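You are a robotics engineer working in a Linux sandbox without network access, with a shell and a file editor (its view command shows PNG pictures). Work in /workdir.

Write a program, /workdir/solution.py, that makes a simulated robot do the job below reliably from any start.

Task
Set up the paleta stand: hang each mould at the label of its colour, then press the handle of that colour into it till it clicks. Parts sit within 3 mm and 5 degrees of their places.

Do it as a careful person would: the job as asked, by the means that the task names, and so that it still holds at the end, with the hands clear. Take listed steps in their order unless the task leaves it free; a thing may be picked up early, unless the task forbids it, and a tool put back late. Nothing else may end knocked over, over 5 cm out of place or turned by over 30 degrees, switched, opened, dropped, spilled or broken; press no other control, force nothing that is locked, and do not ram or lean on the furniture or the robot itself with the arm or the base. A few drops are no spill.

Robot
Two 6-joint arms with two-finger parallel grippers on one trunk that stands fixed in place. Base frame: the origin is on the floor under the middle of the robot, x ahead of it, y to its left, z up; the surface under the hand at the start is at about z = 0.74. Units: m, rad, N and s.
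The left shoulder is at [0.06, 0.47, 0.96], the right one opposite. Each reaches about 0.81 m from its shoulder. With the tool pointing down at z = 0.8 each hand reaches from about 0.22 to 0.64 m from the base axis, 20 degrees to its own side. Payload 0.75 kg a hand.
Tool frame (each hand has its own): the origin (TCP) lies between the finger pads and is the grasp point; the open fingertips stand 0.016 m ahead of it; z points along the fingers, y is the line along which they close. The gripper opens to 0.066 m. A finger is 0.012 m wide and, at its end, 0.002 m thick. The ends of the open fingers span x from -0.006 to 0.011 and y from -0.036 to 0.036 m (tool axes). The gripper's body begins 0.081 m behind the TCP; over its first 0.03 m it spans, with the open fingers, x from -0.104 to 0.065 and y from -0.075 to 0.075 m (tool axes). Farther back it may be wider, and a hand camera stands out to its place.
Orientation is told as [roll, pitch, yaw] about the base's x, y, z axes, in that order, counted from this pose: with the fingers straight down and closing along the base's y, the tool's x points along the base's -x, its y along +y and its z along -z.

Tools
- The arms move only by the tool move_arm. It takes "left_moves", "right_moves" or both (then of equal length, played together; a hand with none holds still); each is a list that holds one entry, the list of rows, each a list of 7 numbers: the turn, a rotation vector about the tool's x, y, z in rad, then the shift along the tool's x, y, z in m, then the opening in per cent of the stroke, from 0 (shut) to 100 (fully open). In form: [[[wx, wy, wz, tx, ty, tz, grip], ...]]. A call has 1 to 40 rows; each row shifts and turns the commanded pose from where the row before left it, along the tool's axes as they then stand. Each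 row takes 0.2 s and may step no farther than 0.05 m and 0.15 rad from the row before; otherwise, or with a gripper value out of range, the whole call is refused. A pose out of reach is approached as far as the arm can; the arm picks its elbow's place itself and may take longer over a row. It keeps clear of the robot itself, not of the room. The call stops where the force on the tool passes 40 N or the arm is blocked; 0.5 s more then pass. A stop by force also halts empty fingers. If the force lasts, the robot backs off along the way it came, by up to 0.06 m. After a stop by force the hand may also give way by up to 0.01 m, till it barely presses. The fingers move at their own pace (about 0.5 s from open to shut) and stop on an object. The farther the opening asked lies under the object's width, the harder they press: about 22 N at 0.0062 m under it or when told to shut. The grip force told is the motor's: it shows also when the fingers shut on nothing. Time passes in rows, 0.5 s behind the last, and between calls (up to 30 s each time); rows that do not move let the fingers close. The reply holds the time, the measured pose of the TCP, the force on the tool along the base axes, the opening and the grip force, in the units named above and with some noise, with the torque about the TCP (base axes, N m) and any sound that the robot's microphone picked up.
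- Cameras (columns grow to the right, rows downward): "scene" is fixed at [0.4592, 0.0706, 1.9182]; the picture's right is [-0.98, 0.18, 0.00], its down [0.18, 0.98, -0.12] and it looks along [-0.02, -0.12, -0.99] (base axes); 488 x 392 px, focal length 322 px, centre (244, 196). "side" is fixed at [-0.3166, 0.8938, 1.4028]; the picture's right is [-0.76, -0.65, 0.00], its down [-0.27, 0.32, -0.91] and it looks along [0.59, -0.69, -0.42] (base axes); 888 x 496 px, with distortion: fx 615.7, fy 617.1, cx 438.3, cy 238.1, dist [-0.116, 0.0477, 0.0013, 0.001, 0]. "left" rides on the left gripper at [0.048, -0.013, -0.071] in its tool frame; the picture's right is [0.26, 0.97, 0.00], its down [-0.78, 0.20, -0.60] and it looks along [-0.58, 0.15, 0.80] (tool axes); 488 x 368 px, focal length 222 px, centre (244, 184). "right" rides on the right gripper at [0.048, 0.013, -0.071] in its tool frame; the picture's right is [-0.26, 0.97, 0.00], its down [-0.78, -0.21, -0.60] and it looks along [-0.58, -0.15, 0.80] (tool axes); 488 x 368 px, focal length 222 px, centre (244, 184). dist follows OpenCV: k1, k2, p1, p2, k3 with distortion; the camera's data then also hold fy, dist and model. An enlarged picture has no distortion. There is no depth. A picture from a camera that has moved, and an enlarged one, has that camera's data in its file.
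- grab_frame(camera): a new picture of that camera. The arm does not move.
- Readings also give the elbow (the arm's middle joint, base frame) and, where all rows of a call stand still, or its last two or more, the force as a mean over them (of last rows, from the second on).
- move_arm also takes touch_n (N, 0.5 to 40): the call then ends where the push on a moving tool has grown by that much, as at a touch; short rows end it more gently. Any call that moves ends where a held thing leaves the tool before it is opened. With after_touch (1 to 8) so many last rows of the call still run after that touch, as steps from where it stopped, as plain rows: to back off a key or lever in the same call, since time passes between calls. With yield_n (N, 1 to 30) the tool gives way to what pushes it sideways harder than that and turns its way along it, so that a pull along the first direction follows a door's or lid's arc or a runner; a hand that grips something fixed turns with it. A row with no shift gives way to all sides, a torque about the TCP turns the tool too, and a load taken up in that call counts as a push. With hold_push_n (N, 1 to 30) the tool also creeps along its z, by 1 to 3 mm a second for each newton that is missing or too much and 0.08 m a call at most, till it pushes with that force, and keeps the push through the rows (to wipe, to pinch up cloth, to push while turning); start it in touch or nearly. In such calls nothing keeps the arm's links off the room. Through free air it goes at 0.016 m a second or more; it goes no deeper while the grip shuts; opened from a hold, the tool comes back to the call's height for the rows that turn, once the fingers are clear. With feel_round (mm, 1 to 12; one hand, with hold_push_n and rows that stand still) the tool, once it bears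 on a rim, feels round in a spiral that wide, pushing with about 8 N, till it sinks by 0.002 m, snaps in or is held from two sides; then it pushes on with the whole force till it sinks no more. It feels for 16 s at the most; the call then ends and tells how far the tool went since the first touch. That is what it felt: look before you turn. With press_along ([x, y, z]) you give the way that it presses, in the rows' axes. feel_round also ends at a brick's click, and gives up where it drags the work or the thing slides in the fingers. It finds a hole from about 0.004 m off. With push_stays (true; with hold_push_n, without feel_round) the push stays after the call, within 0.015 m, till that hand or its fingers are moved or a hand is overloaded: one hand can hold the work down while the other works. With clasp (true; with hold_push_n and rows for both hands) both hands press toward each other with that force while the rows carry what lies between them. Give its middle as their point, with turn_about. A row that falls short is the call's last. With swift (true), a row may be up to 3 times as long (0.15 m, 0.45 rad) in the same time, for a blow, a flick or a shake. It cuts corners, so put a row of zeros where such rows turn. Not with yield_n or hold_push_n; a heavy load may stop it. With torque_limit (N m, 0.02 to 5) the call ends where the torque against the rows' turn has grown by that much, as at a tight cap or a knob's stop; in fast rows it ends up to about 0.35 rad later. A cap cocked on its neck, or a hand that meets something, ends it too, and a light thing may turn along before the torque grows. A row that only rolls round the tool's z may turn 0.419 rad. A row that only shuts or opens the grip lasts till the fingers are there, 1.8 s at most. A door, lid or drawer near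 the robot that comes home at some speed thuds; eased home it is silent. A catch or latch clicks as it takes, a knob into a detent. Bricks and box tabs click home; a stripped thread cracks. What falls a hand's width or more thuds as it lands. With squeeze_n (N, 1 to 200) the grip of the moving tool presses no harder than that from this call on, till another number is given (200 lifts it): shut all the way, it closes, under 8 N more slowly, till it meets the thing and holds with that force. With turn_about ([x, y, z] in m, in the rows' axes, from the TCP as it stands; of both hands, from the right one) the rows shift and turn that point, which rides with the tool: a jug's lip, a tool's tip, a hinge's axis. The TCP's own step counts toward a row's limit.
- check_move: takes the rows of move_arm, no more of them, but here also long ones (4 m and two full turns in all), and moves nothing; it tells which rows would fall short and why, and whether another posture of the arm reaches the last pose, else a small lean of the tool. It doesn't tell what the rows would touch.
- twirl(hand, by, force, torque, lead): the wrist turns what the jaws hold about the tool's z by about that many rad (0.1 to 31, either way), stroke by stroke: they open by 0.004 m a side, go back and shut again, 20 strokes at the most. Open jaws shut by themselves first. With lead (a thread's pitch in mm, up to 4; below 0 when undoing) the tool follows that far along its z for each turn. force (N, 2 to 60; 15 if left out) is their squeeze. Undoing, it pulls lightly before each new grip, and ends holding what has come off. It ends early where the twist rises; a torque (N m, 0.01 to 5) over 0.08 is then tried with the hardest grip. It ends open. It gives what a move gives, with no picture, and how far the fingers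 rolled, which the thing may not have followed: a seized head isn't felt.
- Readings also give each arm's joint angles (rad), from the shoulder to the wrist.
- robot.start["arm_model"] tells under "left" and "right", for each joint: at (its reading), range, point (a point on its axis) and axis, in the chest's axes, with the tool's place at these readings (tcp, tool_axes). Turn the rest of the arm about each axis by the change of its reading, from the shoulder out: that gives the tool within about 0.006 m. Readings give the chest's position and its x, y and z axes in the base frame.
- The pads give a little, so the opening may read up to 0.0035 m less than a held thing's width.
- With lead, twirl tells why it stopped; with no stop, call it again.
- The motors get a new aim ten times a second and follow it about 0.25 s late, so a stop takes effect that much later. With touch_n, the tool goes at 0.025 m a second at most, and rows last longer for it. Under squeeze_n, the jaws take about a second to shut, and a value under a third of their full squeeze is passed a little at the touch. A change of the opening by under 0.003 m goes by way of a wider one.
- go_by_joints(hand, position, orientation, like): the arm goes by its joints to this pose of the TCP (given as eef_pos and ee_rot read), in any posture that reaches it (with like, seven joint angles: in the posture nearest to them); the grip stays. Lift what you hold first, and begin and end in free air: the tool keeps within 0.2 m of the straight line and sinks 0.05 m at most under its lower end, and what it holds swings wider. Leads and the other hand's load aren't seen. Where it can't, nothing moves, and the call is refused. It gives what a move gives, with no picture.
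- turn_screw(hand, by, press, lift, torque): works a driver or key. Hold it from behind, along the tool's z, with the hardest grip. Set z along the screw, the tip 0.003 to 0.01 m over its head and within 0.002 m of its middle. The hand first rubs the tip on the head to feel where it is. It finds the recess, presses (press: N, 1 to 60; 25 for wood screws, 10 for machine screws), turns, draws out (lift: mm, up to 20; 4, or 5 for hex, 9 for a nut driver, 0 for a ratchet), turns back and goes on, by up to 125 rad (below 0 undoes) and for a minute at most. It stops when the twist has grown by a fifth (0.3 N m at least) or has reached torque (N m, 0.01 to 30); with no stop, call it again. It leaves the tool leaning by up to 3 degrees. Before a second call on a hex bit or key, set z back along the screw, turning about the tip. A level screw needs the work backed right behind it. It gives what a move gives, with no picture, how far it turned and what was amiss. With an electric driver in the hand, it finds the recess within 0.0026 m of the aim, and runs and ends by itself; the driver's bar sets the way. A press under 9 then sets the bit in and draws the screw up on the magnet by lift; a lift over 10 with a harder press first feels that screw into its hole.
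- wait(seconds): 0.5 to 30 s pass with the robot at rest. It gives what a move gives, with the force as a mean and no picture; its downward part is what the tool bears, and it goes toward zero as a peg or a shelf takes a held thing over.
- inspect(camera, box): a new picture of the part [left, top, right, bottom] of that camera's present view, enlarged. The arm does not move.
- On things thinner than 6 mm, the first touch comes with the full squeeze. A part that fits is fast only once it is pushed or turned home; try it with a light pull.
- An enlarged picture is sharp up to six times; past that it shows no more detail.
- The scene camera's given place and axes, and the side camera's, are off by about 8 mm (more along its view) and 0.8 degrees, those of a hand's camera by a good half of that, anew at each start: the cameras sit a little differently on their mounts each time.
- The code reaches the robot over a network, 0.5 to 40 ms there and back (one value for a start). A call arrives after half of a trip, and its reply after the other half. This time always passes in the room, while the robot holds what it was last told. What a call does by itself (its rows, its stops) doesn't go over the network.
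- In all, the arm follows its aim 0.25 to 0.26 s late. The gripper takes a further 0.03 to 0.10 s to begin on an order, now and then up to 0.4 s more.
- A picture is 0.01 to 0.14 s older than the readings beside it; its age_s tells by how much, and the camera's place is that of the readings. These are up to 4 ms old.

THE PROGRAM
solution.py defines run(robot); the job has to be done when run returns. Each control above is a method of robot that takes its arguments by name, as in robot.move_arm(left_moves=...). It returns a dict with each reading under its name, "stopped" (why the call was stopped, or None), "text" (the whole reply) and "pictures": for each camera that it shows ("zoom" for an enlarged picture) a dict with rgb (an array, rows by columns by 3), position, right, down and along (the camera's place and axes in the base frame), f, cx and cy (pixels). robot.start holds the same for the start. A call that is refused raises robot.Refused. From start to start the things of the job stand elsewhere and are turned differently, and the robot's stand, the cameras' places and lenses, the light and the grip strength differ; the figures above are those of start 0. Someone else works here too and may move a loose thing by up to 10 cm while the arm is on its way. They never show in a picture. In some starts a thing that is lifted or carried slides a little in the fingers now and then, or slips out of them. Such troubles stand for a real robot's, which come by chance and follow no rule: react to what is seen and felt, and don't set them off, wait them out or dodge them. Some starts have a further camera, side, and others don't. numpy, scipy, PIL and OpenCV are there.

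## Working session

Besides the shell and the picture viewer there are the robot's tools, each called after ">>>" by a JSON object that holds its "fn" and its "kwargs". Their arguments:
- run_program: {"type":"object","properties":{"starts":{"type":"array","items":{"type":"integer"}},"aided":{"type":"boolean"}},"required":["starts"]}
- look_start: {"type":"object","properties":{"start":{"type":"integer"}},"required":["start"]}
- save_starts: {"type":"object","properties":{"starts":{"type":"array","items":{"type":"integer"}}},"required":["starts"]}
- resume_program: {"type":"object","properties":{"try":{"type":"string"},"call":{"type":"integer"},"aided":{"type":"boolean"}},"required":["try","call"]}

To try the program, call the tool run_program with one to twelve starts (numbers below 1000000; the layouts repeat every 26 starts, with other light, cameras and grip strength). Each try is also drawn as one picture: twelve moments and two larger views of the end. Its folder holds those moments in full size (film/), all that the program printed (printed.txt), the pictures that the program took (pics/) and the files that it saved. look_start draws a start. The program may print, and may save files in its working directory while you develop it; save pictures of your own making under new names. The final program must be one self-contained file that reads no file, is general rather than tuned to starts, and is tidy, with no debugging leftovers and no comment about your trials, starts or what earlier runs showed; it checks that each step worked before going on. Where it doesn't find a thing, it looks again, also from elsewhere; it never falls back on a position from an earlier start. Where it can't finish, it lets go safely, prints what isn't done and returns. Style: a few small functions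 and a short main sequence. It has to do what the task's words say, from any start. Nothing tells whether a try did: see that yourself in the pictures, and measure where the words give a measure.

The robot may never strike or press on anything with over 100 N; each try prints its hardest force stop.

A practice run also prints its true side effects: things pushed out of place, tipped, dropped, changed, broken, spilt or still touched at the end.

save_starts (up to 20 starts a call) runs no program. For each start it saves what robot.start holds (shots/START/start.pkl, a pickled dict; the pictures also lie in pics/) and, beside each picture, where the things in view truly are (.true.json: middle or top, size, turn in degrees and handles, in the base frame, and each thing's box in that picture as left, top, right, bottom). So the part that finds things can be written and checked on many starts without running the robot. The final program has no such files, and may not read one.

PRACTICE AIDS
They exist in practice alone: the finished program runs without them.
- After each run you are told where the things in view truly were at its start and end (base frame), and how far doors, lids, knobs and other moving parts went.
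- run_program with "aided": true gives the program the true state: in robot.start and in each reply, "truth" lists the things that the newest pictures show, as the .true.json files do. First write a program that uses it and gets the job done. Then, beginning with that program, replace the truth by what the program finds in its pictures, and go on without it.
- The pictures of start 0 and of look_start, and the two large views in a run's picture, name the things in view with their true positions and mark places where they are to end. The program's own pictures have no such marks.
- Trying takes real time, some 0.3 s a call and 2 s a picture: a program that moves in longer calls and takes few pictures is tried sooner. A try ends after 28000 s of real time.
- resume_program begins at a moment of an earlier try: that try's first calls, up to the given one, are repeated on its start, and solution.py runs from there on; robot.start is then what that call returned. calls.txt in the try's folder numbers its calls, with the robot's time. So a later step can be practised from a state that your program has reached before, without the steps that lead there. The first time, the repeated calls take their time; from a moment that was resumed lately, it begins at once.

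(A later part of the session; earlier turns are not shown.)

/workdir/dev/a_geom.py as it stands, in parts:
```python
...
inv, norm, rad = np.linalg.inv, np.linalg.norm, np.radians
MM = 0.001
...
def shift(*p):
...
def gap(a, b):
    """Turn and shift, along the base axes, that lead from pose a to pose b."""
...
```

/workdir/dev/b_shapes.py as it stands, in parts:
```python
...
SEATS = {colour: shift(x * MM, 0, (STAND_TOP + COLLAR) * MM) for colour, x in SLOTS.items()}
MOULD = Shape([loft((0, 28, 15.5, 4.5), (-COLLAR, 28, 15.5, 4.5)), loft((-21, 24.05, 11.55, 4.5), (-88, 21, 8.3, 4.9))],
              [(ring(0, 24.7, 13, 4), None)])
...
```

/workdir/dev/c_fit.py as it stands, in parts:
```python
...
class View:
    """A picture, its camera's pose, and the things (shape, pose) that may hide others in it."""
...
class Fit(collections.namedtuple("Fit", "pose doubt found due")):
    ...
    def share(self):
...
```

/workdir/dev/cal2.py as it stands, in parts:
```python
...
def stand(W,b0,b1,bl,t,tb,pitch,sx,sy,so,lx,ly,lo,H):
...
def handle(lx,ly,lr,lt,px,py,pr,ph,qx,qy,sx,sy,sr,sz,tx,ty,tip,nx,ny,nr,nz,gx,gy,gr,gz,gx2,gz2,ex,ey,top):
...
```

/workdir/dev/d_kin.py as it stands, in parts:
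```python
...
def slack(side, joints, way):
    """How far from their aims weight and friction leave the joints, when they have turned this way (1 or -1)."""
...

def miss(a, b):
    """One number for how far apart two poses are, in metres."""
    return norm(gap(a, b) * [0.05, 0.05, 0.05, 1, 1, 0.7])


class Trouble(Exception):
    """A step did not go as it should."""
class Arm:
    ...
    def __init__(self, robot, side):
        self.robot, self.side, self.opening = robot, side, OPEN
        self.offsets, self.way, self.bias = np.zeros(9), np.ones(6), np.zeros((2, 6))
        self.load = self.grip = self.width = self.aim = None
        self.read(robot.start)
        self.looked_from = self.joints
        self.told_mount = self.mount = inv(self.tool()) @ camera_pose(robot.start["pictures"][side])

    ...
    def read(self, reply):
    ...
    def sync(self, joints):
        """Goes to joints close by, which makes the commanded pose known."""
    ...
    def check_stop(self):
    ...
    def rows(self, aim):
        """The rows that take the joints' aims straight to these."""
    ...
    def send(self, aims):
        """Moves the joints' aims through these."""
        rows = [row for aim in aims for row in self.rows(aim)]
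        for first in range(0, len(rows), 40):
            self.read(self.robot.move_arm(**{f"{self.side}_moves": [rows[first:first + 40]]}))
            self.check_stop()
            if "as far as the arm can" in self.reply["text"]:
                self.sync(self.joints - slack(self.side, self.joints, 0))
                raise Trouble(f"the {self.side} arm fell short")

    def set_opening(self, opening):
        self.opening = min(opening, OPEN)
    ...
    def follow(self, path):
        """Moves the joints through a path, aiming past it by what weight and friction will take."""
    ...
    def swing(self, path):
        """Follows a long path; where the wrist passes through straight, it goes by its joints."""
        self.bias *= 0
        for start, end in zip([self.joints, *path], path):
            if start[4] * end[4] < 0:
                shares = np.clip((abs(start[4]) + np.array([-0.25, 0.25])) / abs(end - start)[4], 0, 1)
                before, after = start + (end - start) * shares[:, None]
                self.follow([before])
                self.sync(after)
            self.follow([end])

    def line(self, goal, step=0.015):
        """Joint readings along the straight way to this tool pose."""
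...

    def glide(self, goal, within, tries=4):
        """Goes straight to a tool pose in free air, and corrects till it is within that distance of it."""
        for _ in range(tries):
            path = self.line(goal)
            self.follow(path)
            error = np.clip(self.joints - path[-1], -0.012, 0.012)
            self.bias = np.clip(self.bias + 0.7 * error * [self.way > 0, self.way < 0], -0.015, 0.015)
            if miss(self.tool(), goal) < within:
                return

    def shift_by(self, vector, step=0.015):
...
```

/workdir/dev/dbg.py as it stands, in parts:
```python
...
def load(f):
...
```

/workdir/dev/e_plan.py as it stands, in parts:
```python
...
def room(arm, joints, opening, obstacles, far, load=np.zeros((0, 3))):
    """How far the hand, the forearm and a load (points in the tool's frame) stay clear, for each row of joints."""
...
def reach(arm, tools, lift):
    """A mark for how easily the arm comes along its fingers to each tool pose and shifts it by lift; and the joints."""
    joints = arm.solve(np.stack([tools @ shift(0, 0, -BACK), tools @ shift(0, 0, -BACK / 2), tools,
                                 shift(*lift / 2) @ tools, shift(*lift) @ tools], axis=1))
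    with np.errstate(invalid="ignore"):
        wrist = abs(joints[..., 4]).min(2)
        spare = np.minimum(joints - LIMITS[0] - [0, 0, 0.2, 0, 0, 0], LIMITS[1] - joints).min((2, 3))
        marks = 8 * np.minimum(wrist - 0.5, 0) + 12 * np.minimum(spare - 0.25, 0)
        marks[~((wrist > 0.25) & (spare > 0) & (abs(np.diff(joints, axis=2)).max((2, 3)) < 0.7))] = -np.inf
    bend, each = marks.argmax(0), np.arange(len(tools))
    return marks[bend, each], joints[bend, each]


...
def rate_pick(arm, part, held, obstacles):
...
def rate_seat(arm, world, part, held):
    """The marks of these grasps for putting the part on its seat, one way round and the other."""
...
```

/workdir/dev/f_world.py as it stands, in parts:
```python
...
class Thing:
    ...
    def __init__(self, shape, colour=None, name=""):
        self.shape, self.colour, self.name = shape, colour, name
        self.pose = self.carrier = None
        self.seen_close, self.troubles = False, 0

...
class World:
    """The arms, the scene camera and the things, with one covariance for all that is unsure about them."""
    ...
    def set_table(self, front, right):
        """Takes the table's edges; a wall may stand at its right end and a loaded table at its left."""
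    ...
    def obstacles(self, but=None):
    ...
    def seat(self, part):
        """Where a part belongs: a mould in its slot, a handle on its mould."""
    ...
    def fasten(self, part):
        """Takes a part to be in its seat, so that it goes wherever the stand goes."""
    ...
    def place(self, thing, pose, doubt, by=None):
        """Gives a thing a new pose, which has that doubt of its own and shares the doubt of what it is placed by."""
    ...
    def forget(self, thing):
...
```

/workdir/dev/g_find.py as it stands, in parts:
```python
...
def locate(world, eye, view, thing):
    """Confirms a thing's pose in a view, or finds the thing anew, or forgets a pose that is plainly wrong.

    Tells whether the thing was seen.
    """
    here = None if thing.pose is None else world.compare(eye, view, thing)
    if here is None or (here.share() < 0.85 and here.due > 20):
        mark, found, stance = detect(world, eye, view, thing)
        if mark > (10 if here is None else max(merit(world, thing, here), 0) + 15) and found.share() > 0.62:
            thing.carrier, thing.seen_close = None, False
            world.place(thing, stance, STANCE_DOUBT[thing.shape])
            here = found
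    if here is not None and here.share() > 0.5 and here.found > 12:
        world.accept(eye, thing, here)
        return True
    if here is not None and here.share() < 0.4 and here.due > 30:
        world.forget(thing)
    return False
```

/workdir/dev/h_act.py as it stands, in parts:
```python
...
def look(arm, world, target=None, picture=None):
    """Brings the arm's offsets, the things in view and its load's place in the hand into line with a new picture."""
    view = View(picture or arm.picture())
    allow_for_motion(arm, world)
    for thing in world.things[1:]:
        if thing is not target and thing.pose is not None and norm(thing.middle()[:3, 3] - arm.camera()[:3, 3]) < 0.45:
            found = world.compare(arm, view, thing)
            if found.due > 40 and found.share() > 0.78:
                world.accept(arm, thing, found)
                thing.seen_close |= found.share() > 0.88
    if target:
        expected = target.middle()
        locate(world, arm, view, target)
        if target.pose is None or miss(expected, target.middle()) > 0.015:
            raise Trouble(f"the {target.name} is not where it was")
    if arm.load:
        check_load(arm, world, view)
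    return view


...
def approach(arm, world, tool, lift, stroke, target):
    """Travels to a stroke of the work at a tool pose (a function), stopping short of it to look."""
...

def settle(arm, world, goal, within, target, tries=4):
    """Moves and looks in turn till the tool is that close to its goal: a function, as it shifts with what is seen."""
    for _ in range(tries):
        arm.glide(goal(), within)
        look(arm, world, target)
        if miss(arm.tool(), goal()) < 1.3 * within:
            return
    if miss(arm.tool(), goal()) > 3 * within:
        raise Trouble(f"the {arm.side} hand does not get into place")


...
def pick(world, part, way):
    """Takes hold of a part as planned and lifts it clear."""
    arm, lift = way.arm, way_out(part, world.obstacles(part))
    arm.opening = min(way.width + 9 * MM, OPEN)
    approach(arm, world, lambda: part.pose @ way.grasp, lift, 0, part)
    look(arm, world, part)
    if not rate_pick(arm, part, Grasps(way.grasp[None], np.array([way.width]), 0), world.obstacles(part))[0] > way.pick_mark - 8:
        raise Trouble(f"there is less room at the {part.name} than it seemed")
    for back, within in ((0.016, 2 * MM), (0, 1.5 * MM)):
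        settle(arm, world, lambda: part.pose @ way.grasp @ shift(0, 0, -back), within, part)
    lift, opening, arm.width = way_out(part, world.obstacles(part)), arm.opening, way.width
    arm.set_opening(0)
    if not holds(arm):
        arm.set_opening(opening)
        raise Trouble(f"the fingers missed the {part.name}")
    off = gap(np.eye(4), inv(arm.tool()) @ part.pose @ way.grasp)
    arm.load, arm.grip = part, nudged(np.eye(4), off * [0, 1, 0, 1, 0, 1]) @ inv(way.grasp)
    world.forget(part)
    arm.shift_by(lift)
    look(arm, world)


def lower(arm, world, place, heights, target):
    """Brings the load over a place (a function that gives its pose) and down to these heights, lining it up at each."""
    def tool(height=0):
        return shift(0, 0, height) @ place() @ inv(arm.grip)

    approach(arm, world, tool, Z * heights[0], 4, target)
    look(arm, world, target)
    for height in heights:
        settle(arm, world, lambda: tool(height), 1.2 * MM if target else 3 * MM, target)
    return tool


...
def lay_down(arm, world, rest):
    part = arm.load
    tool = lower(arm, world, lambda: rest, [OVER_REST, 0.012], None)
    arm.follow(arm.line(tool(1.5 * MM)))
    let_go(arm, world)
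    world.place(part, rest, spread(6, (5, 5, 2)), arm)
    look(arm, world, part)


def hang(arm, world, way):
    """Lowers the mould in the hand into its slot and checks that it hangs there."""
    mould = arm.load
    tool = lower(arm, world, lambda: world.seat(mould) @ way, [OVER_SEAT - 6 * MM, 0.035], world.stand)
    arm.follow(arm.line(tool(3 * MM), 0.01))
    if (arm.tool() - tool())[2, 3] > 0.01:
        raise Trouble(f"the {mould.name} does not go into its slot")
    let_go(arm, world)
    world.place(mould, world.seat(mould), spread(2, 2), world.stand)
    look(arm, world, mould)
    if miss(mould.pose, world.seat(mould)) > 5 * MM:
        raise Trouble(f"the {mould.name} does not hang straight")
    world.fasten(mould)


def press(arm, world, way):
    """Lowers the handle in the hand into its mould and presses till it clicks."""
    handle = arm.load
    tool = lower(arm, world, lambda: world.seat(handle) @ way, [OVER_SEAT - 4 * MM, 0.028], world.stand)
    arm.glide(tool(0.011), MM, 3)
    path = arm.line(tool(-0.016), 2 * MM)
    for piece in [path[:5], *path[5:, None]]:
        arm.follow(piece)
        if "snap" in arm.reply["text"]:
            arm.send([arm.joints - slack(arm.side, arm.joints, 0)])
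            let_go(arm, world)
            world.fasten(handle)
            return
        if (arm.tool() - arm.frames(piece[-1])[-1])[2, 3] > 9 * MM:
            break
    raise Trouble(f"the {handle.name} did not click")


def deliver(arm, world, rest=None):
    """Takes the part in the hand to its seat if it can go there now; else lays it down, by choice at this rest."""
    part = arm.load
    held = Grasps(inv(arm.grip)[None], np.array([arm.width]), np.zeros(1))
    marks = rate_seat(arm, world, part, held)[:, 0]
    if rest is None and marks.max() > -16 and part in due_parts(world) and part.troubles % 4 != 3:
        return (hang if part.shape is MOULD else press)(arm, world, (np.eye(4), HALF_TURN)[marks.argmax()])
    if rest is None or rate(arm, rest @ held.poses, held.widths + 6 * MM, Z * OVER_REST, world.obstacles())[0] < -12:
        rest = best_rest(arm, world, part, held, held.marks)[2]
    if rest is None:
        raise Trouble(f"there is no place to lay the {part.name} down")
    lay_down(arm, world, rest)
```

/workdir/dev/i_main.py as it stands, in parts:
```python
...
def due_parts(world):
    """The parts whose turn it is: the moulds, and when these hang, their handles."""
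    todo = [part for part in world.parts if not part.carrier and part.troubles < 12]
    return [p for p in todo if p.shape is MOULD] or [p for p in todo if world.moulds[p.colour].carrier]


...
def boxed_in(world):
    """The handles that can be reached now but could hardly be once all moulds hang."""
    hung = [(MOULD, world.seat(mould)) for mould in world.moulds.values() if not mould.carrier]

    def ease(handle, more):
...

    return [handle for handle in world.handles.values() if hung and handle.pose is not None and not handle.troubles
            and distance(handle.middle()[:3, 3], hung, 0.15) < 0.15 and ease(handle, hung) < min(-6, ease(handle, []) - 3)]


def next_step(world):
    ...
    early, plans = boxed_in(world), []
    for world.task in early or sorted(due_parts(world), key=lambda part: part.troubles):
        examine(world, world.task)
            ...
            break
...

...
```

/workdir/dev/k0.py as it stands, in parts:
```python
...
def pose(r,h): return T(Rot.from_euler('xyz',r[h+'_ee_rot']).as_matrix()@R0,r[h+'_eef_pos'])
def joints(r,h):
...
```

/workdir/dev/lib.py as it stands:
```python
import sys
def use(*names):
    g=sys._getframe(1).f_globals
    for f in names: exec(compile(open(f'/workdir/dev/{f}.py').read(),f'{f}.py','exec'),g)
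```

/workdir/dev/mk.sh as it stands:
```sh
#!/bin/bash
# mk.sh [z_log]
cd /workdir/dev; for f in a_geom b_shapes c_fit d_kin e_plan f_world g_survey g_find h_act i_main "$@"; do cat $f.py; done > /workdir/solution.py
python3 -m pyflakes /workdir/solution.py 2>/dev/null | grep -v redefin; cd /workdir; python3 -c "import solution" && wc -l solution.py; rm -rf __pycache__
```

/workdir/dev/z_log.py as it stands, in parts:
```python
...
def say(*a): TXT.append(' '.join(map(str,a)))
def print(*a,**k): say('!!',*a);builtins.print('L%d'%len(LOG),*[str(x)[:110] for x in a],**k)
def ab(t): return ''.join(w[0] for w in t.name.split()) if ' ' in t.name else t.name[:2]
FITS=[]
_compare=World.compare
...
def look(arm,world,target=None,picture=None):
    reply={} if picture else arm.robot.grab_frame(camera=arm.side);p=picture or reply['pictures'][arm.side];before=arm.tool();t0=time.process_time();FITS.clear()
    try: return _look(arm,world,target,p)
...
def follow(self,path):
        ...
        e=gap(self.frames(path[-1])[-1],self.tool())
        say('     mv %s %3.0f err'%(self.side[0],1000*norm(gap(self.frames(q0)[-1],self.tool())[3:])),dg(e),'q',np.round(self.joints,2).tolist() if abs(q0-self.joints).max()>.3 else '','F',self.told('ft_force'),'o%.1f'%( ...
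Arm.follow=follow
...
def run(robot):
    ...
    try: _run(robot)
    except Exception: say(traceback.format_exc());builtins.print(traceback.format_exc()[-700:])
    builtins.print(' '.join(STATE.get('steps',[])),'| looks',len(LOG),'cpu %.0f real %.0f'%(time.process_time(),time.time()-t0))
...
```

```bash
cd /workdir/dev; cat dbg.py; cat > rw.py <<'EOF'
from lib import use
use('a_geom','b_shapes','c_fit','d_kin','e_plan','f_world','g_survey','g_find','h_act','i_main','dbg')
class Rb: pass
def loadlog(run): return pickle.load(open(sorted(glob.glob(f'/workdir/runs/*{run}/log.pkl'))[-1],'rb'))
def picture(r): return {**r['pic'],'rgb':cv2.imdecode(r['pic']['rgb'],1)}
def restore(L,n):
    rb=Rb();rb.start=pickle.load(open('/workdir/shots/0/start.pkl','rb'));w=World(rb);r=L[n]
    w.set_table(*r['table']);w.doubt=r['doubt'].astype(float)
    for t in w.things: t.pose=r['poses'][t.name]
    if w.stand.pose is not None:
      for p in w.parts:
        if p.pose is not None and norm(p.pose[:3,3]-(w.stand.pose@SEATS[p.colour])[:3,3])<.004: p.carrier=w.stand
    for a in w.arms:
        q=[x for x in L[:n+1] if x['side']==a.side][-1]
        a.offsets,a.mount,a.grip,a.joints=q['offsets'].copy(),q['mount'],q['grip'],q['joints']
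        a.reply=dict(a.reply);a.reply[a.side+'_opening']=q['opening'];a.opening=q['opening'];a.width=q['opening']+.001;a.looked_from=a.joints
        if q is r: a.load=next((t for t in w.things if t.name==r['load']),None);arm=a
        else: a.joints=PARKED[a.side]
    w.eye.pose=[x for x in L[:n+1] if x['side'] is None][-1]['cam']
    return w,(arm if r['side'] else w.eye),View(picture(r),r['cam'])
EOF
cat > t1.py <<'EOF'
from rw import *
L=loadlog('019_start0');w,a,v=restore(L,37);p=a.load
held=Grasps(inv(a.grip)[None], np.array([a.width]), np.zeros(1))
print(rate_seat(a,w,p,held))
for way in (np.eye(4),HALF_TURN):
    t=w.seat(p)@way@held.poses;m,j=reach(a,t,Z*OVER_SEAT);print(m,j.round(2))
    print([room(a,j[:,k],held.widths+6*MM,w.obstacles(p),.005) for k in range(5)])
w,a,v=restore(L,33);p=w.moulds['yellow'];u=GRASPS[MOULD]
m=rate_pick(a,p,u,w.obstacles(p));s=rate_seat(a,w,p,u);k=(m+s.max(0)).argmax();print(m[k],s[:,k],gap(u.poses[k],held.poses[0]))
EOF
python3 t1.py
```

```text
import sys,json,pickle,time,glob
sys.path.insert(0,'/workdir/dev')
from mont import mont
def load(f):
    p={k:(np.array(v) if isinstance(v,list) else v) for k,v in json.load(open(f[:-4]+'.json')).items()};p['rgb']=cv2.imread(f)[...,::-1].copy();return p
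def draw(view,items,k=1,crop=None,gam=1):
    im=(np.clip(view.rgb,0,1)**gam*255).astype('u1');im=cv2.resize(im,None,fx=k,fy=k,interpolation=cv2.INTER_CUBIC)
    for shape,pose,*c in items:
        idx,side,outer,w=visible_edges(view,shape,pose)
        if not len(idx):continue
        u=(view.project(apply(pose,shape.points[idx]))+.5)*k-.5
        for p,o in zip(u,outer): cv2.circle(im,(int(p[0]*16),int(p[1]*16)),14,c[0] if c else ((255,0,0) if o else (0,80,255)),-1,cv2.LINE_AA,4)
    return im
def truepose(th,kind):
    M=shift(*th['centre'])@turn(Z*rad(th['yaw']))
    return M
np.set_printoptions(precision=2,suppress=True,linewidth=170)
def dg(v): return np.r_[np.degrees(v[:3]),v[3:]*1000].round(1)
[[-inf]
 [-inf]]
[-inf] [[[nan nan nan nan nan nan]
  [nan nan nan nan nan nan]
  [nan nan nan nan nan nan]
  [nan nan nan nan nan nan]
  [nan nan nan nan nan nan]]]
[array([0.]), array([0.]), array([0.]), array([0.]), array([0.])]
[-inf] [[[-1.16  0.99  0.99  1.2   0.79  1.47]
  [-1.13  1.06  0.89  1.17  0.79  1.53]
  [  nan   nan   nan   nan   nan   nan]
  [-1.11  1.07  0.77  1.07  0.81  1.69]
  [-1.11  1.01  0.74  1.    0.85  1.79]]]
[array([0.]), array([0.]), array([0.]), array([0.]), array([0.])]
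-inf [-inf -inf] [-0.    2.72 -1.57 -0.    0.01  0.02]
```

```bash
cd /workdir/dev; python3 -c "
import pickle
s=pickle.load(open('../shots/0/start.pkl','rb'))
for j in s['arm_model']['left']['joints'] if 'joints' in s['arm_model']['left'] else s['arm_model']['left'].items(): print(j)
"; grep -n "mv" ../runs/019_start0/log.txt | sed 's/The joints allow.*//;s/the joints allow.*//' | sed -n 1,45p | cut -c1-170
```

```text
('at', [0.90705, 0.30142, 0.0, 1.21737, 0.00035, 1.6366, 0.90565])
('range', [[-3.05433, 3.05433], [-1.81514, 1.22173], [0.0, 0.0], [0.03491, 3.10669], [-3.05433, 3.05433], [-1.8326, 2.19911], [-3.05433, 3.05433]])
('point', [[0.06, 0.47, -0.0481], [0.06, 0.47, 0.0], [0.06, 0.47, 0.0], [0.1499, 0.3551, 0.2688], [0.2729, 0.1977, 0.2792], [0.3344, 0.1191, 0.2844], [0.3335, 0.1202, 0.1797]])
('axis', [[0.0, 0.0, -1.0], [0.7877, 0.616, 0.0], [0.0, 0.0, 0.0], [0.7877, 0.616, 0.0], [-0.6152, 0.7867, -0.052], [0.7878, 0.616, -0.0003], [0.0088, -0.0107, 0.9999]])
('slides', [False, False, False, False, False, False, False])
('tcp', [0.3328, 0.1212, 0.0847])
('tool_axes', [[-1.0, 0.0007, 0.008], [0.0008, 0.9999, 0.0107], [-0.008, 0.0107, -0.9999]])
1:     mv l 414 err [ 0.6 -0.4 -0.2 -2.4 -0.9 -0.5] q [0.71, -1.02, 2.06, 0.0, 2.0, 0.01] F [3.2 0.4 4.9] o65.9 left joints allow a turn about the tool's z of: [2.967, -2
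2:     mv r 340 err [-0.3 -0.3  0.5 -1.7 -0.4 -0.5] q [-0.74, -1.01, 2.05, 0.01, 2.0, -0.05] F [ 1.9 -1.9  3.8] o65.9 right joints allow a turn about the tool's z of: [3.
7:     mv l 484 err [ 0.1 -0.   0.2 -1.7 -1.3  1.5] q [-0.18, 0.64, 1.25, -0.08, 1.59, -0.03] F [-10.4   2.4   0.1] o65.9 left joints allow a turn about the tool's z of: 
11:     mv l  51 err [-0.1 -0.  -0.3 -1.9 -1.8  2.7] q  F [11.2 -1.7 -0.2] o65.9 left joints allow a turn about the tool's z of: [3.142, -2.967]
12:     mv l 451 err [ 0.4 -0.2  0.   0.6 -1.3  0.3] q [0.65, -1.0, 2.05, 0.01, 2.0, -0.05] F [1.9 1.9 4.2] o65.9 left joints allow a turn about the tool's z of: [2.967, 
13:     mv r 268 err [-0.   0.2 -0.6 -2.1 -2.4  1.7] q [-0.27, -0.19, 1.99, 0.04, 1.37, 0.07] F [-6.1  2.  -1.4] o65.9 right joints allow a turn about the tool's z of: [2
14:     mv r 133 err [ 0.1 -0.2  0.1  1.4  2.   3.8] q [-0.24, 0.23, 1.98, 0.04, 1.23, 0.07] F [-3.7  0.4  1.5] o65.9 right joints allow a turn about the tool's z of: [2.
18:     mv r 288 err [-0.  -0.1  0.1 -0.9  0.3  0.8] q [-0.05, 0.69, 1.24, 0.48, 1.03, 1.31] F [-11.1   0.4   1.9] o65.9 right joints allow a turn about the tool's z of: 
22:     mv r  80 err [ 0.2 -0.3 -0.1  1.6  0.4  3.4] q  F [11.8 -0.7 -1.4] o65.9 right joints allow a turn about the tool's z of: [1.745, -4.363]
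23:     mv r 237 err [ 0.2 -0.3 -0.1  2.4  1.6  2.6] q [0.19, 0.23, 1.95, 0.56, 1.03, 0.97] F [ 8.   0.4 -1.6] o65.9 right joints allow a turn about the tool's z of: [2.0
27:     mv r  72 err [ 0.1 -0.3  0.3  0.6  1.5  1.2] q  F [ 7.6  1.5 -0.9] o65.9 right joints allow a turn about the tool's z of: [1.92, -4.014]
28:     mv r 375 err [-0.2 -0.3  0.4  0.3  1.7 -2. ] q [-0.68, -1.01, 2.06, -0.0, 1.99, 0.02] F [ 2.8 -1.1  4.8] o65.9 right joints allow a turn about the tool's z of: [2
29:     mv l 491 err [ 0.2 -0.1  0.2 -0.1  2.6  0.9] q [-1.05, 0.38, 2.02, 1.27, 1.04, -2.23] F [-3.   3.7  2.1] o65.9 left joints allow a turn about the tool's z of: [5.
31:     mv l 107 err [ 0.3 -0.1  0.1  0.4  1.6  0.4] q  F [-3.6  4.7  3.6] o65.9 left joints allow a turn about the tool's z of: [5.585, -0.524]
33:     mv l  25 err [ 0.1  0.  -0.1  0.1  1.5 -0.6] q  F [-4.2  4.1  4.2] o65.9 left joints allow a turn about the tool's z of: [5.585, -0.349]
35:     mv l  17 err [ 0.3  0.1  0.1  0.2  0.9 -0. ] q  F [-5.2  3.6  4.4] o65.9 left joints allow a turn about the tool's z of: [5.585, -0.349]
37:     mv l  36 err [-0.2  0.1  0.1  0.   0.4  0.6] q  F [ 5.  -5.4 -6.2] o55.1 left joints allow a turn about the tool's z of: [5.411, -0.524]
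40:     mv l  98 err [ 0.  -0.1  0.1 -1.2 -0.1  0.9] q [-0.81, 0.46, 1.82, 1.37, 0.92, -2.12] F [ 0.3  0.3 -5.3] o55.1 left joints allow a turn about the tool's z of: [5.
41:     mv l 212 err [ 0.1  0.1  0.2  0.1  0.4 -0.6] q [-0.86, 0.61, 0.88, 0.28, 1.2, 2.49] F [-9.8 11.  -4.2] o55.1 left joints allow a turn about the tool's z of: [0.52
43:     mv l 114 err [ 0.1 -0.2  0.1  1.4  1.1  0.2] q  F [ 0.6 -0.9  3.3] o55.1 left joints allow a turn about the tool's z of: [0.524, -5.411]
45:     mv l   4 err [ 0.3  0.1  0.   1.1  0.8 -2.2] q  F [-4.7  4.2  1. ] o55.1 left joints allow a turn about the tool's z of: [0.524, -5.411]
46:     mv l   1 err [ 0.2 -0.   0.1  0.4  0.2 -2.1] q  F [ 6.8 -6.6 -2.9] o55.1 left joints allow a turn about the tool's z of: [0.524, -5.411]
47:     mv l   5 err [-0.1  0.2 -0.3 -1.4 -0.7  2. ] q  F [  9.1 -11.3  -1.8] o55.1 left joints allow a turn about the tool's z of: [0.524, -5.411]
48:     mv l   3 err [-0.7 -0.6 -0.4  0.6 -2.3  3.6] q  F [-2.3  2.3  1.3] o55.1 left joints allow a turn about the tool's z of: [0.524, -5.411]
50:     mv l   7 err [ 0.2  0.2 -0.2 -1.6  0.5 -2.9] q  F [-0.7  1.   2.2] o55.1 left joints allow a turn about the tool's z of: [0.524, -5.411]
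51:     mv l   2 err [ 0.1  0.1 -0.2 -0.4 -0.6 -1.4] q  F [-8.4  9.6 -1. ] o55.1 left joints allow a turn about the tool's z of: [0.524, -5.411]
52:     mv l   4 err [-0.2 -0.1  0.1 -0.4  0.1  2.2] q  F [ 8.1 -9.4 -2. ] o55.1 left joints allow a turn about the tool's z of: [0.524, -5.411]
53:     mv l   1 err [-0.1 -0.1  0.1  0.4 -0.3  2. ] q  F [-10.   11.   -1.9] o55.1 left joints allow a turn about the tool's z of: [0.524, -5.411]
55:     mv l   3 err [-0.2 -0.1 -0.   0.1 -0.7 -0.6] q  F [ 2.4 -2.8  2.1] o55.1 left joints allow a turn about the tool's z of: [0.524, -5.411]
57:     mv l  34 err [-0.   0.   0.3  0.6 -0.4  4. ] q  F [ 2.  -1.2  3.3] o55.1 left joints allow a turn about the tool's z of: [0.698, -5.411]
58:     mv l   3 err [-0.   0.   0.3  0.7  0.3  0.9] q  F [ 1.4 -2.5  3. ] o55.1 left joints allow a turn about the tool's z of: [0.698, -5.411]
60:     mv l  34 err [-0.1  0.2 -0.1 -1.   0.4 -1. ] q  F [ 1.5 -2.2  2.7] o55.1 left joints allow a turn about the tool's z of: [0.698, -5.411]
62:     mv l  39 err [ 0.2  0.3  0.1 -0.2  2.4 -1.7] q  F [ 9.4 -9.7 -2.9] o63.0 left joints allow a turn about the tool's z of: [0.698, -5.236]
65:     mv l  79 err [-0.  -0.4 -0.4  0.9  0.4  3.5] q [-0.81, 0.44, 1.64, -0.46, 0.25, 1.92] F [ 7.5 -7.6 -2. ] o63.0 left joints allow a turn about the tool's z of: [1.
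66:     mv l 217 err [-0.2 -0.4 -0.3  0.6  0.8  1.3] q [-0.73, -0.07, 2.44, -1.94, -0.7, 1.12] F [ 5.  -4.4 -3.4] o63.0 left joints allow a turn about the tool's z of: [1
68:     mv l 112 err [-0.1  0.3  0.1  0.8  0.1  0.4] q [-0.59, 0.34, 2.39, -1.37, -0.6, 0.55] F [-4.6  1.5  4.1] o63.0 left joints allow a turn about the tool's z of: [2.
70:     mv l  25 err [ 0.1  0.3  0.2 -0.2  0.3 -0.4] q  F [-5.7  1.8  3.5] o63.0 left joints allow a turn about the tool's z of: [2.443, -3.491]
72:     mv l  15 err [ 0.1  0.2 -0.2 -1.  -0.1 -0.4] q  F [-5.6  1.8  4.1] o63.0 left joints allow a turn about the tool's z of: [2.618, -3.491]
74:     mv l  36 err [-0.  -0.3  0.5  0.9  2.3  0.9] q  F [ 5.6 -2.7 -6.8] o55.1 left joints allow a turn about the tool's z of: [2.443, -3.665]
77:     mv l  83 err [-0.1 -0.3 -0.2  1.6 -0.5  1.4] q [-0.59, 0.18, 2.2, -1.87, -0.61, 1.16] F [ 0.4  1.  -5. ] o55.1 left joints allow a turn about the tool's z of: [1.
78:     mv l 190 err [ 0.   0.1  0.2 -0.1  0.4  0.4] q [-0.69, 0.28, 1.93, -1.34, -0.25, 1.4] F [-5.6  3.9  2.4] o55.1 left joints allow a turn about the tool's z of: [1.
83:     mv l   2 err [ 0.2 -0.2 -0.2  0.5 -1.1  0.2] q  F [-4.5  3.   1.1] o55.1 left joints allow a turn about the tool's z of: [1.571, -4.538]
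88:     mv l   1 err [ 0.2 -0.2 -0.2  0.5 -0.7 -0.9] q  F [-5.1  4.1  2.9] o55.1 left joints allow a turn about the tool's z of: [1.571, -4.538]
93:     mv l   1 err [ 0.1  0.  -0.1  0.4 -0.9 -0.5] q  F [-5.6  5.2  1.8] o55.1 left joints allow a turn about the tool's z of: [1.571, -4.538]
94:     mv l  57 err [-0.4 -0.5  0.2  1.2  1.5  2.6] q [-0.53, 0.27, 1.89, -0.9, 0.71, 1.49] F [-0.6  0.8 -4.9] o55.1 left joints allow a turn about the tool's z of: [1.5
```

```bash
cd /workdir/dev; cat > ed.py <<'EOF'
def sub(f,a,b):
    p=f'/workdir/dev/{f}.py';s=open(p).read()
    assert s.count(a)==1,(f,s.count(a),a)
    open(p,'w').write(s.replace(a,b))
EOF
cat > t1.py <<'EOF'
from ed import sub
sub('d_kin','''        """Follows a long path; where the wrist passes through straight, it goes by its joints."""
        self.bias *= 0
        for start, end in zip([self.joints, *path], path):
            if start[4] * end[4] < 0:
                shares = np.clip((abs(start[4]) + np.array([-0.25, 0.25])) / abs(end - start)[4], 0, 1)
                before, after = start + (end - start) * shares[:, None]
                self.follow([before])
                self.sync(after)
            self.follow([end])
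''','''        """Follows a long path, at whose end the friction is no longer what it was."""
        self.bias *= 0
        self.follow(path)
''')
sub('d_kin','''        rows = [row for aim in aims for row in self.rows(aim)]
        for first in range(0, len(rows), 40):
            self.read(self.robot.move_arm(**{f"{self.side}_moves": [rows[first:first + 40]]}))
            self.check_stop()
            if "as far as the arm can" in self.reply["text"]:
                self.sync(self.joints - slack(self.side, self.joints, 0))
                raise Trouble(f"the {self.side} arm fell short")
''','''        rows = [row for aim in aims for row in self.rows(aim)]
        for first in range(0, len(rows), 40):
            self.read(self.robot.move_arm(**{f"{self.side}_moves": [rows[first:first + 40]]}))
            self.check_stop()
            astray = first + 40 >= len(rows) and abs(self.joints - self.aim).max() > 0.5
            if astray or "as far as the arm can" in self.reply["text"]:
                self.sync(self.joints - slack(self.side, self.joints, 0))
                raise Trouble(f"the {self.side} arm fell short")
''')
sub('d_kin','''def miss(a, b):
    """One number for how far apart two poses are, in metres."""
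    return norm(gap(a, b) * [0.05, 0.05, 0.05, 1, 1, 0.7])
''','''def miss(a, b, upward=0.7):
    """One number for how far apart two poses are, in metres; their height counts by the share upward."""
    return norm(gap(a, b) * [0.05, 0.05, 0.05, 1, 1, upward])
''')
sub('d_kin','def glide(self, goal, within, tries=4):','def glide(self, goal, within, upward):')
sub('d_kin','''        for _ in range(tries):
            path = self.line(goal)''','''        for _ in range(3):
            path = self.line(goal)''')
sub('d_kin','if miss(self.tool(), goal) < within:','if miss(self.tool(), goal, upward) < within:')
sub('d_kin','''        self.load = self.grip = self.width = self.aim = None
''','''        self.load = self.grip = self.width = self.aim = None
        self.deliveries = 0
''')
sub('e_plan','12 * np.minimum(spare - 0.25, 0)','12 * np.minimum(spare - 0.25, 0) + 100 * np.minimum(spare - 0.045, 0)')
sub('f_world','self.seen_close, self.troubles = False, 0','self.seen_close, self.troubles, self.picks = False, 0, 0')
sub('g_find','''    if here is None or (here.share() < 0.85 and here.due > 20):''','''    if here is None or (here.due > 20 and here.share() < (0.6 if thing.seen_close and eye is world.eye else 0.8)):''')
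sub('h_act','''            raise Trouble(f"the {target.name} is not where it was")
''','''            raise Trouble(f"the {target.name} is not where it was")
        target.seen_close = True
''')
sub('h_act','''def settle(arm, world, goal, within, target, tries=4):
    """Moves and looks in turn till the tool is that close to its goal: a function, as it shifts with what is seen."""
    for _ in range(tries):
        arm.glide(goal(), within)
        look(arm, world, target)
        if miss(arm.tool(), goal()) < 1.3 * within:
            return
    if miss(arm.tool(), goal()) > 3 * within:''','''def settle(arm, world, goal, within, target):
    """Moves and looks in turn till the tool is that close to its goal: a function, as it shifts with what is seen."""
    upward = 0.3 if arm.load else 0.7
    for attempt in range(4):
        arm.glide(goal(), within, upward)
        look(arm, world, target)
        if miss(arm.tool(), goal(), upward) < (1.3 + 0.3 * attempt) * within:
            return
    if miss(arm.tool(), goal(), upward) > 3 * within:''')
sub('h_act','''    world.forget(part)
    arm.shift_by(lift)''','''    arm.deliveries, part.picks = 0, part.picks + 1
    world.forget(part)
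    arm.shift_by(lift)''')
sub('h_act','''def lower(arm, world, place, heights, target):
    """Brings the load over a place (a function that gives its pose) and down to these heights, lining it up at each."""
    def tool(height=0):
        return shift(0, 0, height) @ place() @ inv(arm.grip)

    approach(arm, world, tool, Z * heights[0], 4, target)
    look(arm, world, target)
    for height in heights:
        settle(arm, world, lambda: tool(height), 1.2 * MM if target else 3 * MM, target)
    return tool
''','''def lower(arm, world, place, stages, target):
    """Brings the load over a place (a function that gives its pose) and down by stages (height, how exactly)."""
    def tool(height=0):
        return shift(0, 0, height) @ place() @ inv(arm.grip)

    approach(arm, world, tool, Z * stages[0][0], 4, target)
    look(arm, world, target)
    for height, within in stages:
        if miss(arm.tool(), tool(height), 0.3) > within:
            settle(arm, world, lambda: tool(height), within, target)
    return tool
''')
sub('h_act','[OVER_REST, 0.012], None)','[(OVER_REST, 8 * MM), (0.012, 3 * MM)], None)')
sub('h_act','[OVER_SEAT - 6 * MM, 0.035], world.stand)','[(OVER_SEAT - 6 * MM, 2.2 * MM), (0.03, 1.3 * MM)], world.stand)')
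sub('h_act','''[OVER_SEAT - 4 * MM, 0.028], world.stand)
    arm.glide(tool(0.011), MM, 3)''','''[(OVER_SEAT - 4 * MM, 4 * MM), (0.025, 1.3 * MM)], world.stand)
    arm.glide(tool(0.011), MM, 0.3)''')
sub('h_act','''            world.fasten(handle)
            return''','''            world.fasten(handle)
            return look(arm, world, handle)''')
sub('h_act','''    part = arm.load
    held = Grasps(''','''    part = arm.load
    arm.deliveries += 1
    held = Grasps(''')
sub('h_act','part.troubles % 4 != 3','arm.deliveries < 4')
sub('i_main','part.troubles < 12]','part.troubles + part.picks < 16]')
sub('i_main','and not handle.troubles\n','and not handle.troubles + handle.picks\n')
sub('i_main','key=lambda part: part.troubles):','key=lambda part: part.troubles + (0, -1, 0, 2)[min(part.picks, 3)]):')
sub('z_log',"if not l.startswith(('left_','right_','chest','time'))","if not l.startswith(('left','right','chest','time'))")
sub('z_log',"""def print(*a,**k): say('!!',*a);builtins.print('L%d'%len(LOG),*[str(x)[:110] for x in a],**k)""","""def print(*a,**k):
    say('!!',*a);builtins.print('L%d'%len(LOG),*[str(x)[:90] for x in a],**k);STATE['n']=STATE.get('n',0)+1
    if STATE['n']>=10 and isinstance(a[0],Exception): raise RuntimeError('too many')""")
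sub('z_log',"""    reply={} if picture""","""    if len(LOG)>260: raise RuntimeError('too long')
    reply={} if picture""")
sub('z_log',"traceback.format_exc()[-700:]","traceback.format_exc()[-300:]")
EOF
python3 t1.py; ./mk.sh z_log
```

```text
1578 solution.py
```

>>> {"fn": "run_program", "kwargs": {"starts": [0,1,2,3], "aided": true}}

```text
start 0: the program ran to its end; ended at 887 s after 624 calls; force stops 0; side effects: none; picture: runs/021_start0/film.png
truly, at the start (base frame, m): paleta stand middle [0.503, -0.073, 0.779], turned -107.0 degrees; green paleta mould middle [0.528, 0.238, 0.765], turned -73.0 degrees; pink paleta mould middle [0.486, 0.376, 0.765], turned -73.0 degrees; yellow paleta mould middle [0.55, 0.169, 0.765], turned -73.0 degrees; white paleta mould middle [0.507, 0.307, 0.765], turned -73.0 degrees; green paleta handle middle [0.367, -0.535, 0.758], turned 112.0 degrees; pink paleta handle middle [0.652, -0.406, 0.758], turned -71.0 degrees; yellow paleta handle middle [0.405, -0.293, 0.758], turned -31.0 degrees; white paleta handle middle [0.521, -0.351, 0.816], turned -85.0 degrees; handle holder middle [0.485, -0.4, 0.78], turned -85.0 degrees; mould board middle [0.518, 0.273, 0.748], turned -73.0 degrees
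truly, at the end (base frame, m): paleta stand middle [0.511, -0.076, 0.779], turned -110.0 degrees; green paleta mould middle [0.548, 0.023, 0.796], turned 70.0 degrees; pink paleta mould middle [0.523, -0.042, 0.796], turned 70.0 degrees; yellow paleta mould middle [0.5, -0.108, 0.796], turned 69.0 degrees; white paleta mould middle [0.475, -0.174, 0.796], turned 69.0 degrees; green paleta handle middle [0.548, 0.023, 0.831], turned -110.0 degrees; pink paleta handle middle [0.523, -0.042, 0.831], turned -110.0 degrees; yellow paleta handle middle [0.5, -0.108, 0.831], turned 69.0 degrees; white paleta handle middle [0.475, -0.174, 0.831], turned -111.0 degrees; mould board middle [0.518, 0.273, 0.748], turned -73.0 degrees; paleta leaflet middle [0.784, -0.016, 0.873], turned -85.0 degrees
L92 the pink handle is not where it was
L101 the green mould is not to be seen
L110 the green mould is not to be seen
L119 the green mould is not to be seen
L128 the green mould is not to be seen
L148 the stand is not where it was
L161 the green handle is not to be seen
L170 the green handle is not to be seen
L173 there is less room at the pink handle than it seemed
L216 the green handle is not where it was
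ion.py", line 1488, in run
    print(trouble)
    ~~~~~^^^^^^^^^
  File "solution.py", line 1503, in print
    if STATE['n']>=10 and isinstance(a[0],Exception): raise RuntimeError('too many')
                                                      ^^^^^^^^^^^^^^^^^^^^^^^^^^^^^^
RuntimeError: too many

gml-3 pml-5 yml-7> ymr-3 wml-6> wmr-2 ghr-5> ghl2 phr-9> gml-13 gml-2 phr-4 yhr-6> yhr2 whr2 phr-5 ghl-11 | looks 216 cpu 164 real 1592

start 1: the program ran to its end; ended at 667 s after 433 calls; force stops 3, the hardest at 56 N; side effects: none; picture: runs/021_start1/film.png
truly, at the start (base frame, m): paleta stand middle [0.49, -0.039, 0.779], turned -78.0 degrees; green paleta mould middle [0.464, 0.244, 0.765], turned -92.0 degrees; pink paleta mould middle [0.47, 0.388, 0.765], turned -92.0 degrees; yellow paleta mould middle [0.461, 0.173, 0.765], turned -92.0 degrees; white paleta mould middle [0.467, 0.316, 0.765], turned -92.0 degrees; green paleta handle middle [0.375, -0.425, 0.796], turned 113.0 degrees; pink paleta handle middle [0.585, -0.328, 0.758], turned -34.0 degrees; yellow paleta handle middle [0.324, -0.287, 0.758], turned 9.0 degrees; white paleta handle middle [0.494, -0.306, 0.816], turned -88.0 degrees; mould board middle [0.465, 0.28, 0.748], turned -92.0 degrees; handle holder middle [0.456, -0.352, 0.78], turned -88.0 degrees; paleta leaflet middle [0.731, -0.007, 0.873], turned -89.0 degrees
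truly, at the end (base frame, m): paleta stand middle [0.49, -0.039, 0.779], turned -78.0 degrees; green paleta mould middle [0.469, 0.064, 0.796], turned 102.0 degrees; pink paleta mould middle [0.482, -0.005, 0.796], turned 102.0 degrees; yellow paleta mould middle [0.499, -0.073, 0.796], turned 103.0 degrees; white paleta mould middle [0.512, -0.141, 0.796], turned 102.0 degrees; green paleta handle middle [0.343, -0.451, 0.753], turned 88.0 degrees; pink paleta handle middle [0.494, -0.555, 0.758], turned -41.0 degrees; yellow paleta handle middle [0.499, -0.073, 0.831], turned -77.0 degrees; white paleta handle middle [0.519, -0.312, 0.816], turned -95.0 degrees; handle holder middle [0.474, -0.352, 0.78], turned -95.0 degrees
L33 the right arm was stopped: stopped in row 8 (right hand): the force on the tool passed its
L66 the green handle is not where it was
L66 the right arm was stopped: stopped in row 2 (right hand): the force on the tool passed its
L72 the right arm fell short
L77 the pink handle is not where it was
L97 the white handle is not where it was
L106 the yellow mould is not to be seen
L116 the yellow mould is not to be seen
L122 the yellow mould is not where it was
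L134 the yellow mould is not to be seen
ion.py", line 1488, in run
    print(trouble)
    ~~~~~^^^^^^^^^
  File "solution.py", line 1503, in print
    if STATE['n']>=10 and isinstance(a[0],Exception): raise RuntimeError('too many')
                                                      ^^^^^^^^^^^^^^^^^^^^^^^^^^^^^^
RuntimeError: too many

gml-3 pml-6 yml-7> ymr-2 ymr-2 wml-6> wmr-2 ghr-1 phr-7> yhr-1 whr2 ymr-8> | looks 134 cpu 166 real 1178

start 2: the program ran to its end; ended at 489 s after 412 calls; force stops 4, the hardest at 41 N; side effects: none; picture: runs/021_start2/film.png
truly, at the start (base frame, m): paleta stand middle [0.448, 0.0, 0.779], turned -90.0 degrees; green paleta mould middle [0.386, 0.3, 0.765], turned -107.0 degrees; pink paleta mould middle [0.429, 0.437, 0.765], turned -107.0 degrees; yellow paleta mould middle [0.364, 0.231, 0.765], turned -107.0 degrees; white paleta mould middle [0.408, 0.369, 0.765], turned -107.0 degrees; green paleta handle middle [0.281, -0.268, 0.754], turned -93.0 degrees; pink paleta handle middle [0.438, -0.345, 0.816], turned -90.0 degrees; yellow paleta handle middle [0.4, -0.206, 0.762], turned 161.0 degrees; white paleta handle middle [0.539, -0.187, 0.758], turned 44.0 degrees; mould board middle [0.397, 0.334, 0.748], turned -107.0 degrees; handle holder middle [0.398, -0.3, 0.78], turned -90.0 degrees; paleta leaflet middle [0.672, -0.035, 0.873], turned -82.0 degrees
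truly, at the end (base frame, m): paleta stand middle [0.454, -0.001, 0.779], turned -88.0 degrees; green paleta mould middle [0.449, 0.105, 0.796], turned 92.0 degrees; pink paleta mould middle [0.452, 0.035, 0.796], turned 93.0 degrees; yellow paleta mould middle [0.454, -0.035, 0.796], turned 92.0 degrees; white paleta mould middle [0.457, -0.106, 0.796], turned 91.0 degrees; green paleta handle middle [0.285, 0.011, 0.758], turned -6.0 degrees; pink paleta handle middle [0.438, -0.345, 0.816], turned -90.0 degrees; yellow paleta handle middle [0.404, -0.207, 0.762], turned 154.0 degrees; white paleta handle middle [0.539, -0.187, 0.758], turned 44.0 degrees; handle holder middle [0.398, -0.3, 0.78], turned -90.0 degrees; mould board middle [0.397, 0.334, 0.748], turned -107.0 degrees; paleta leaflet middle [0.672, -0.035, 0.873], turned -82.0 degrees
L42 the right arm was stopped: stopped in row 10 (right hand): the force on the tool passed it
L42 the right arm was stopped: stopped in row 3 (right hand): the force on the tool passed its
L50 the fingers missed the white mould
L62 the right arm was stopped: stopped in row 6 (right hand): the force on the tool passed its
L67 the right arm fell short
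L82 the stand is not where it was
L83 the right arm finds no free way
L85 the right arm cannot get there
L105 the right hand does not get into place
L130 the green handle is not where it was
ion.py", line 1488, in run
    print(trouble)
    ~~~~~^^^^^^^^^
  File "solution.py", line 1503, in print
    if STATE['n']>=10 and isinstance(a[0],Exception): raise RuntimeError('too many')
                                                      ^^^^^^^^^^^^^^^^^^^^^^^^^^^^^^
RuntimeError: too many

gml-3 pml-5 yml-5 wml-7> wmr-2 wmr-2 wmr-2 wmr-3 wmr-2 wmr-2 wmr-2 wmr-2 ghr-5> | looks 130 cpu 160 real 999

start 3: the program ran to its end; ended at 573 s after 470 calls; force stops 4, the hardest at 40 N; side effects: none; picture: runs/021_start3/film.png
truly, at the start (base frame, m): paleta stand middle [0.498, -0.004, 0.779], turned -96.0 degrees; green paleta mould middle [0.443, 0.296, 0.765], turned -87.0 degrees; pink paleta mould middle [0.435, 0.439, 0.765], turned -87.0 degrees; yellow paleta mould middle [0.447, 0.224, 0.765], turned -87.0 degrees; white paleta mould middle [0.439, 0.367, 0.765], turned -87.0 degrees; green paleta handle middle [0.302, -0.436, 0.758], turned 140.0 degrees; pink paleta handle middle [0.611, -0.359, 0.758], turned -120.0 degrees; yellow paleta handle middle [0.37, -0.252, 0.816], turned -79.0 degrees; white paleta handle middle [0.531, -0.249, 0.758], turned -140.0 degrees; handle holder middle [0.418, -0.289, 0.78], turned -79.0 degrees; mould board middle [0.441, 0.331, 0.748], turned -87.0 degrees; paleta leaflet middle [0.718, -0.012, 0.873], turned -78.0 degrees
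truly, at the end (base frame, m): paleta stand middle [0.498, -0.004, 0.779], turned -96.0 degrees; green paleta mould middle [0.509, 0.1, 0.796], turned 84.0 degrees; pink paleta mould middle [0.502, 0.031, 0.796], turned 84.0 degrees; yellow paleta mould middle [0.495, -0.038, 0.796], turned 83.0 degrees; white paleta mould middle [0.487, -0.108, 0.796], turned 84.0 degrees; green paleta handle middle [0.509, 0.1, 0.831], turned -96.0 degrees; pink paleta handle middle [0.611, -0.359, 0.758], turned -120.0 degrees; yellow paleta handle middle [0.37, -0.252, 0.816], turned -79.0 degrees; white paleta handle middle [0.487, -0.108, 0.831], turned 84.0 degrees
L58 the right arm was stopped: stopped in row 3 (right hand): the force on the tool passed its
L66 the right hand does not get into place
L91 the green handle is not where it was
L92 the right arm was stopped: stopped in row 4 (right hand): the force on the tool passed its
L93 the right arm fell short
L95 the yellow handle is not where it was
L129 the right arm was stopped: stopped in row 6 (right hand): the force on the tool passed its
L138 the white mould is not to be seen
L142 the right arm was stopped: stopped in row 9 (right hand): the force on the tool passed its
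L146 the right arm fell short
ion.py", line 1488, in run
    print(trouble)
    ~~~~~^^^^^^^^^
  File "solution.py", line 1503, in print
    if STATE['n']>=10 and isinstance(a[0],Exception): raise RuntimeError('too many')
                                                      ^^^^^^^^^^^^^^^^^^^^^^^^^^^^^^
RuntimeError: too many

gml-2 pml-6 yml-4 wml-6> wmr-2 wmr-2 ghr-5> phr-8> yhr2 whr-6> whr2 ghl-2 phr-6> | looks 146 cpu 134 real 1073
```

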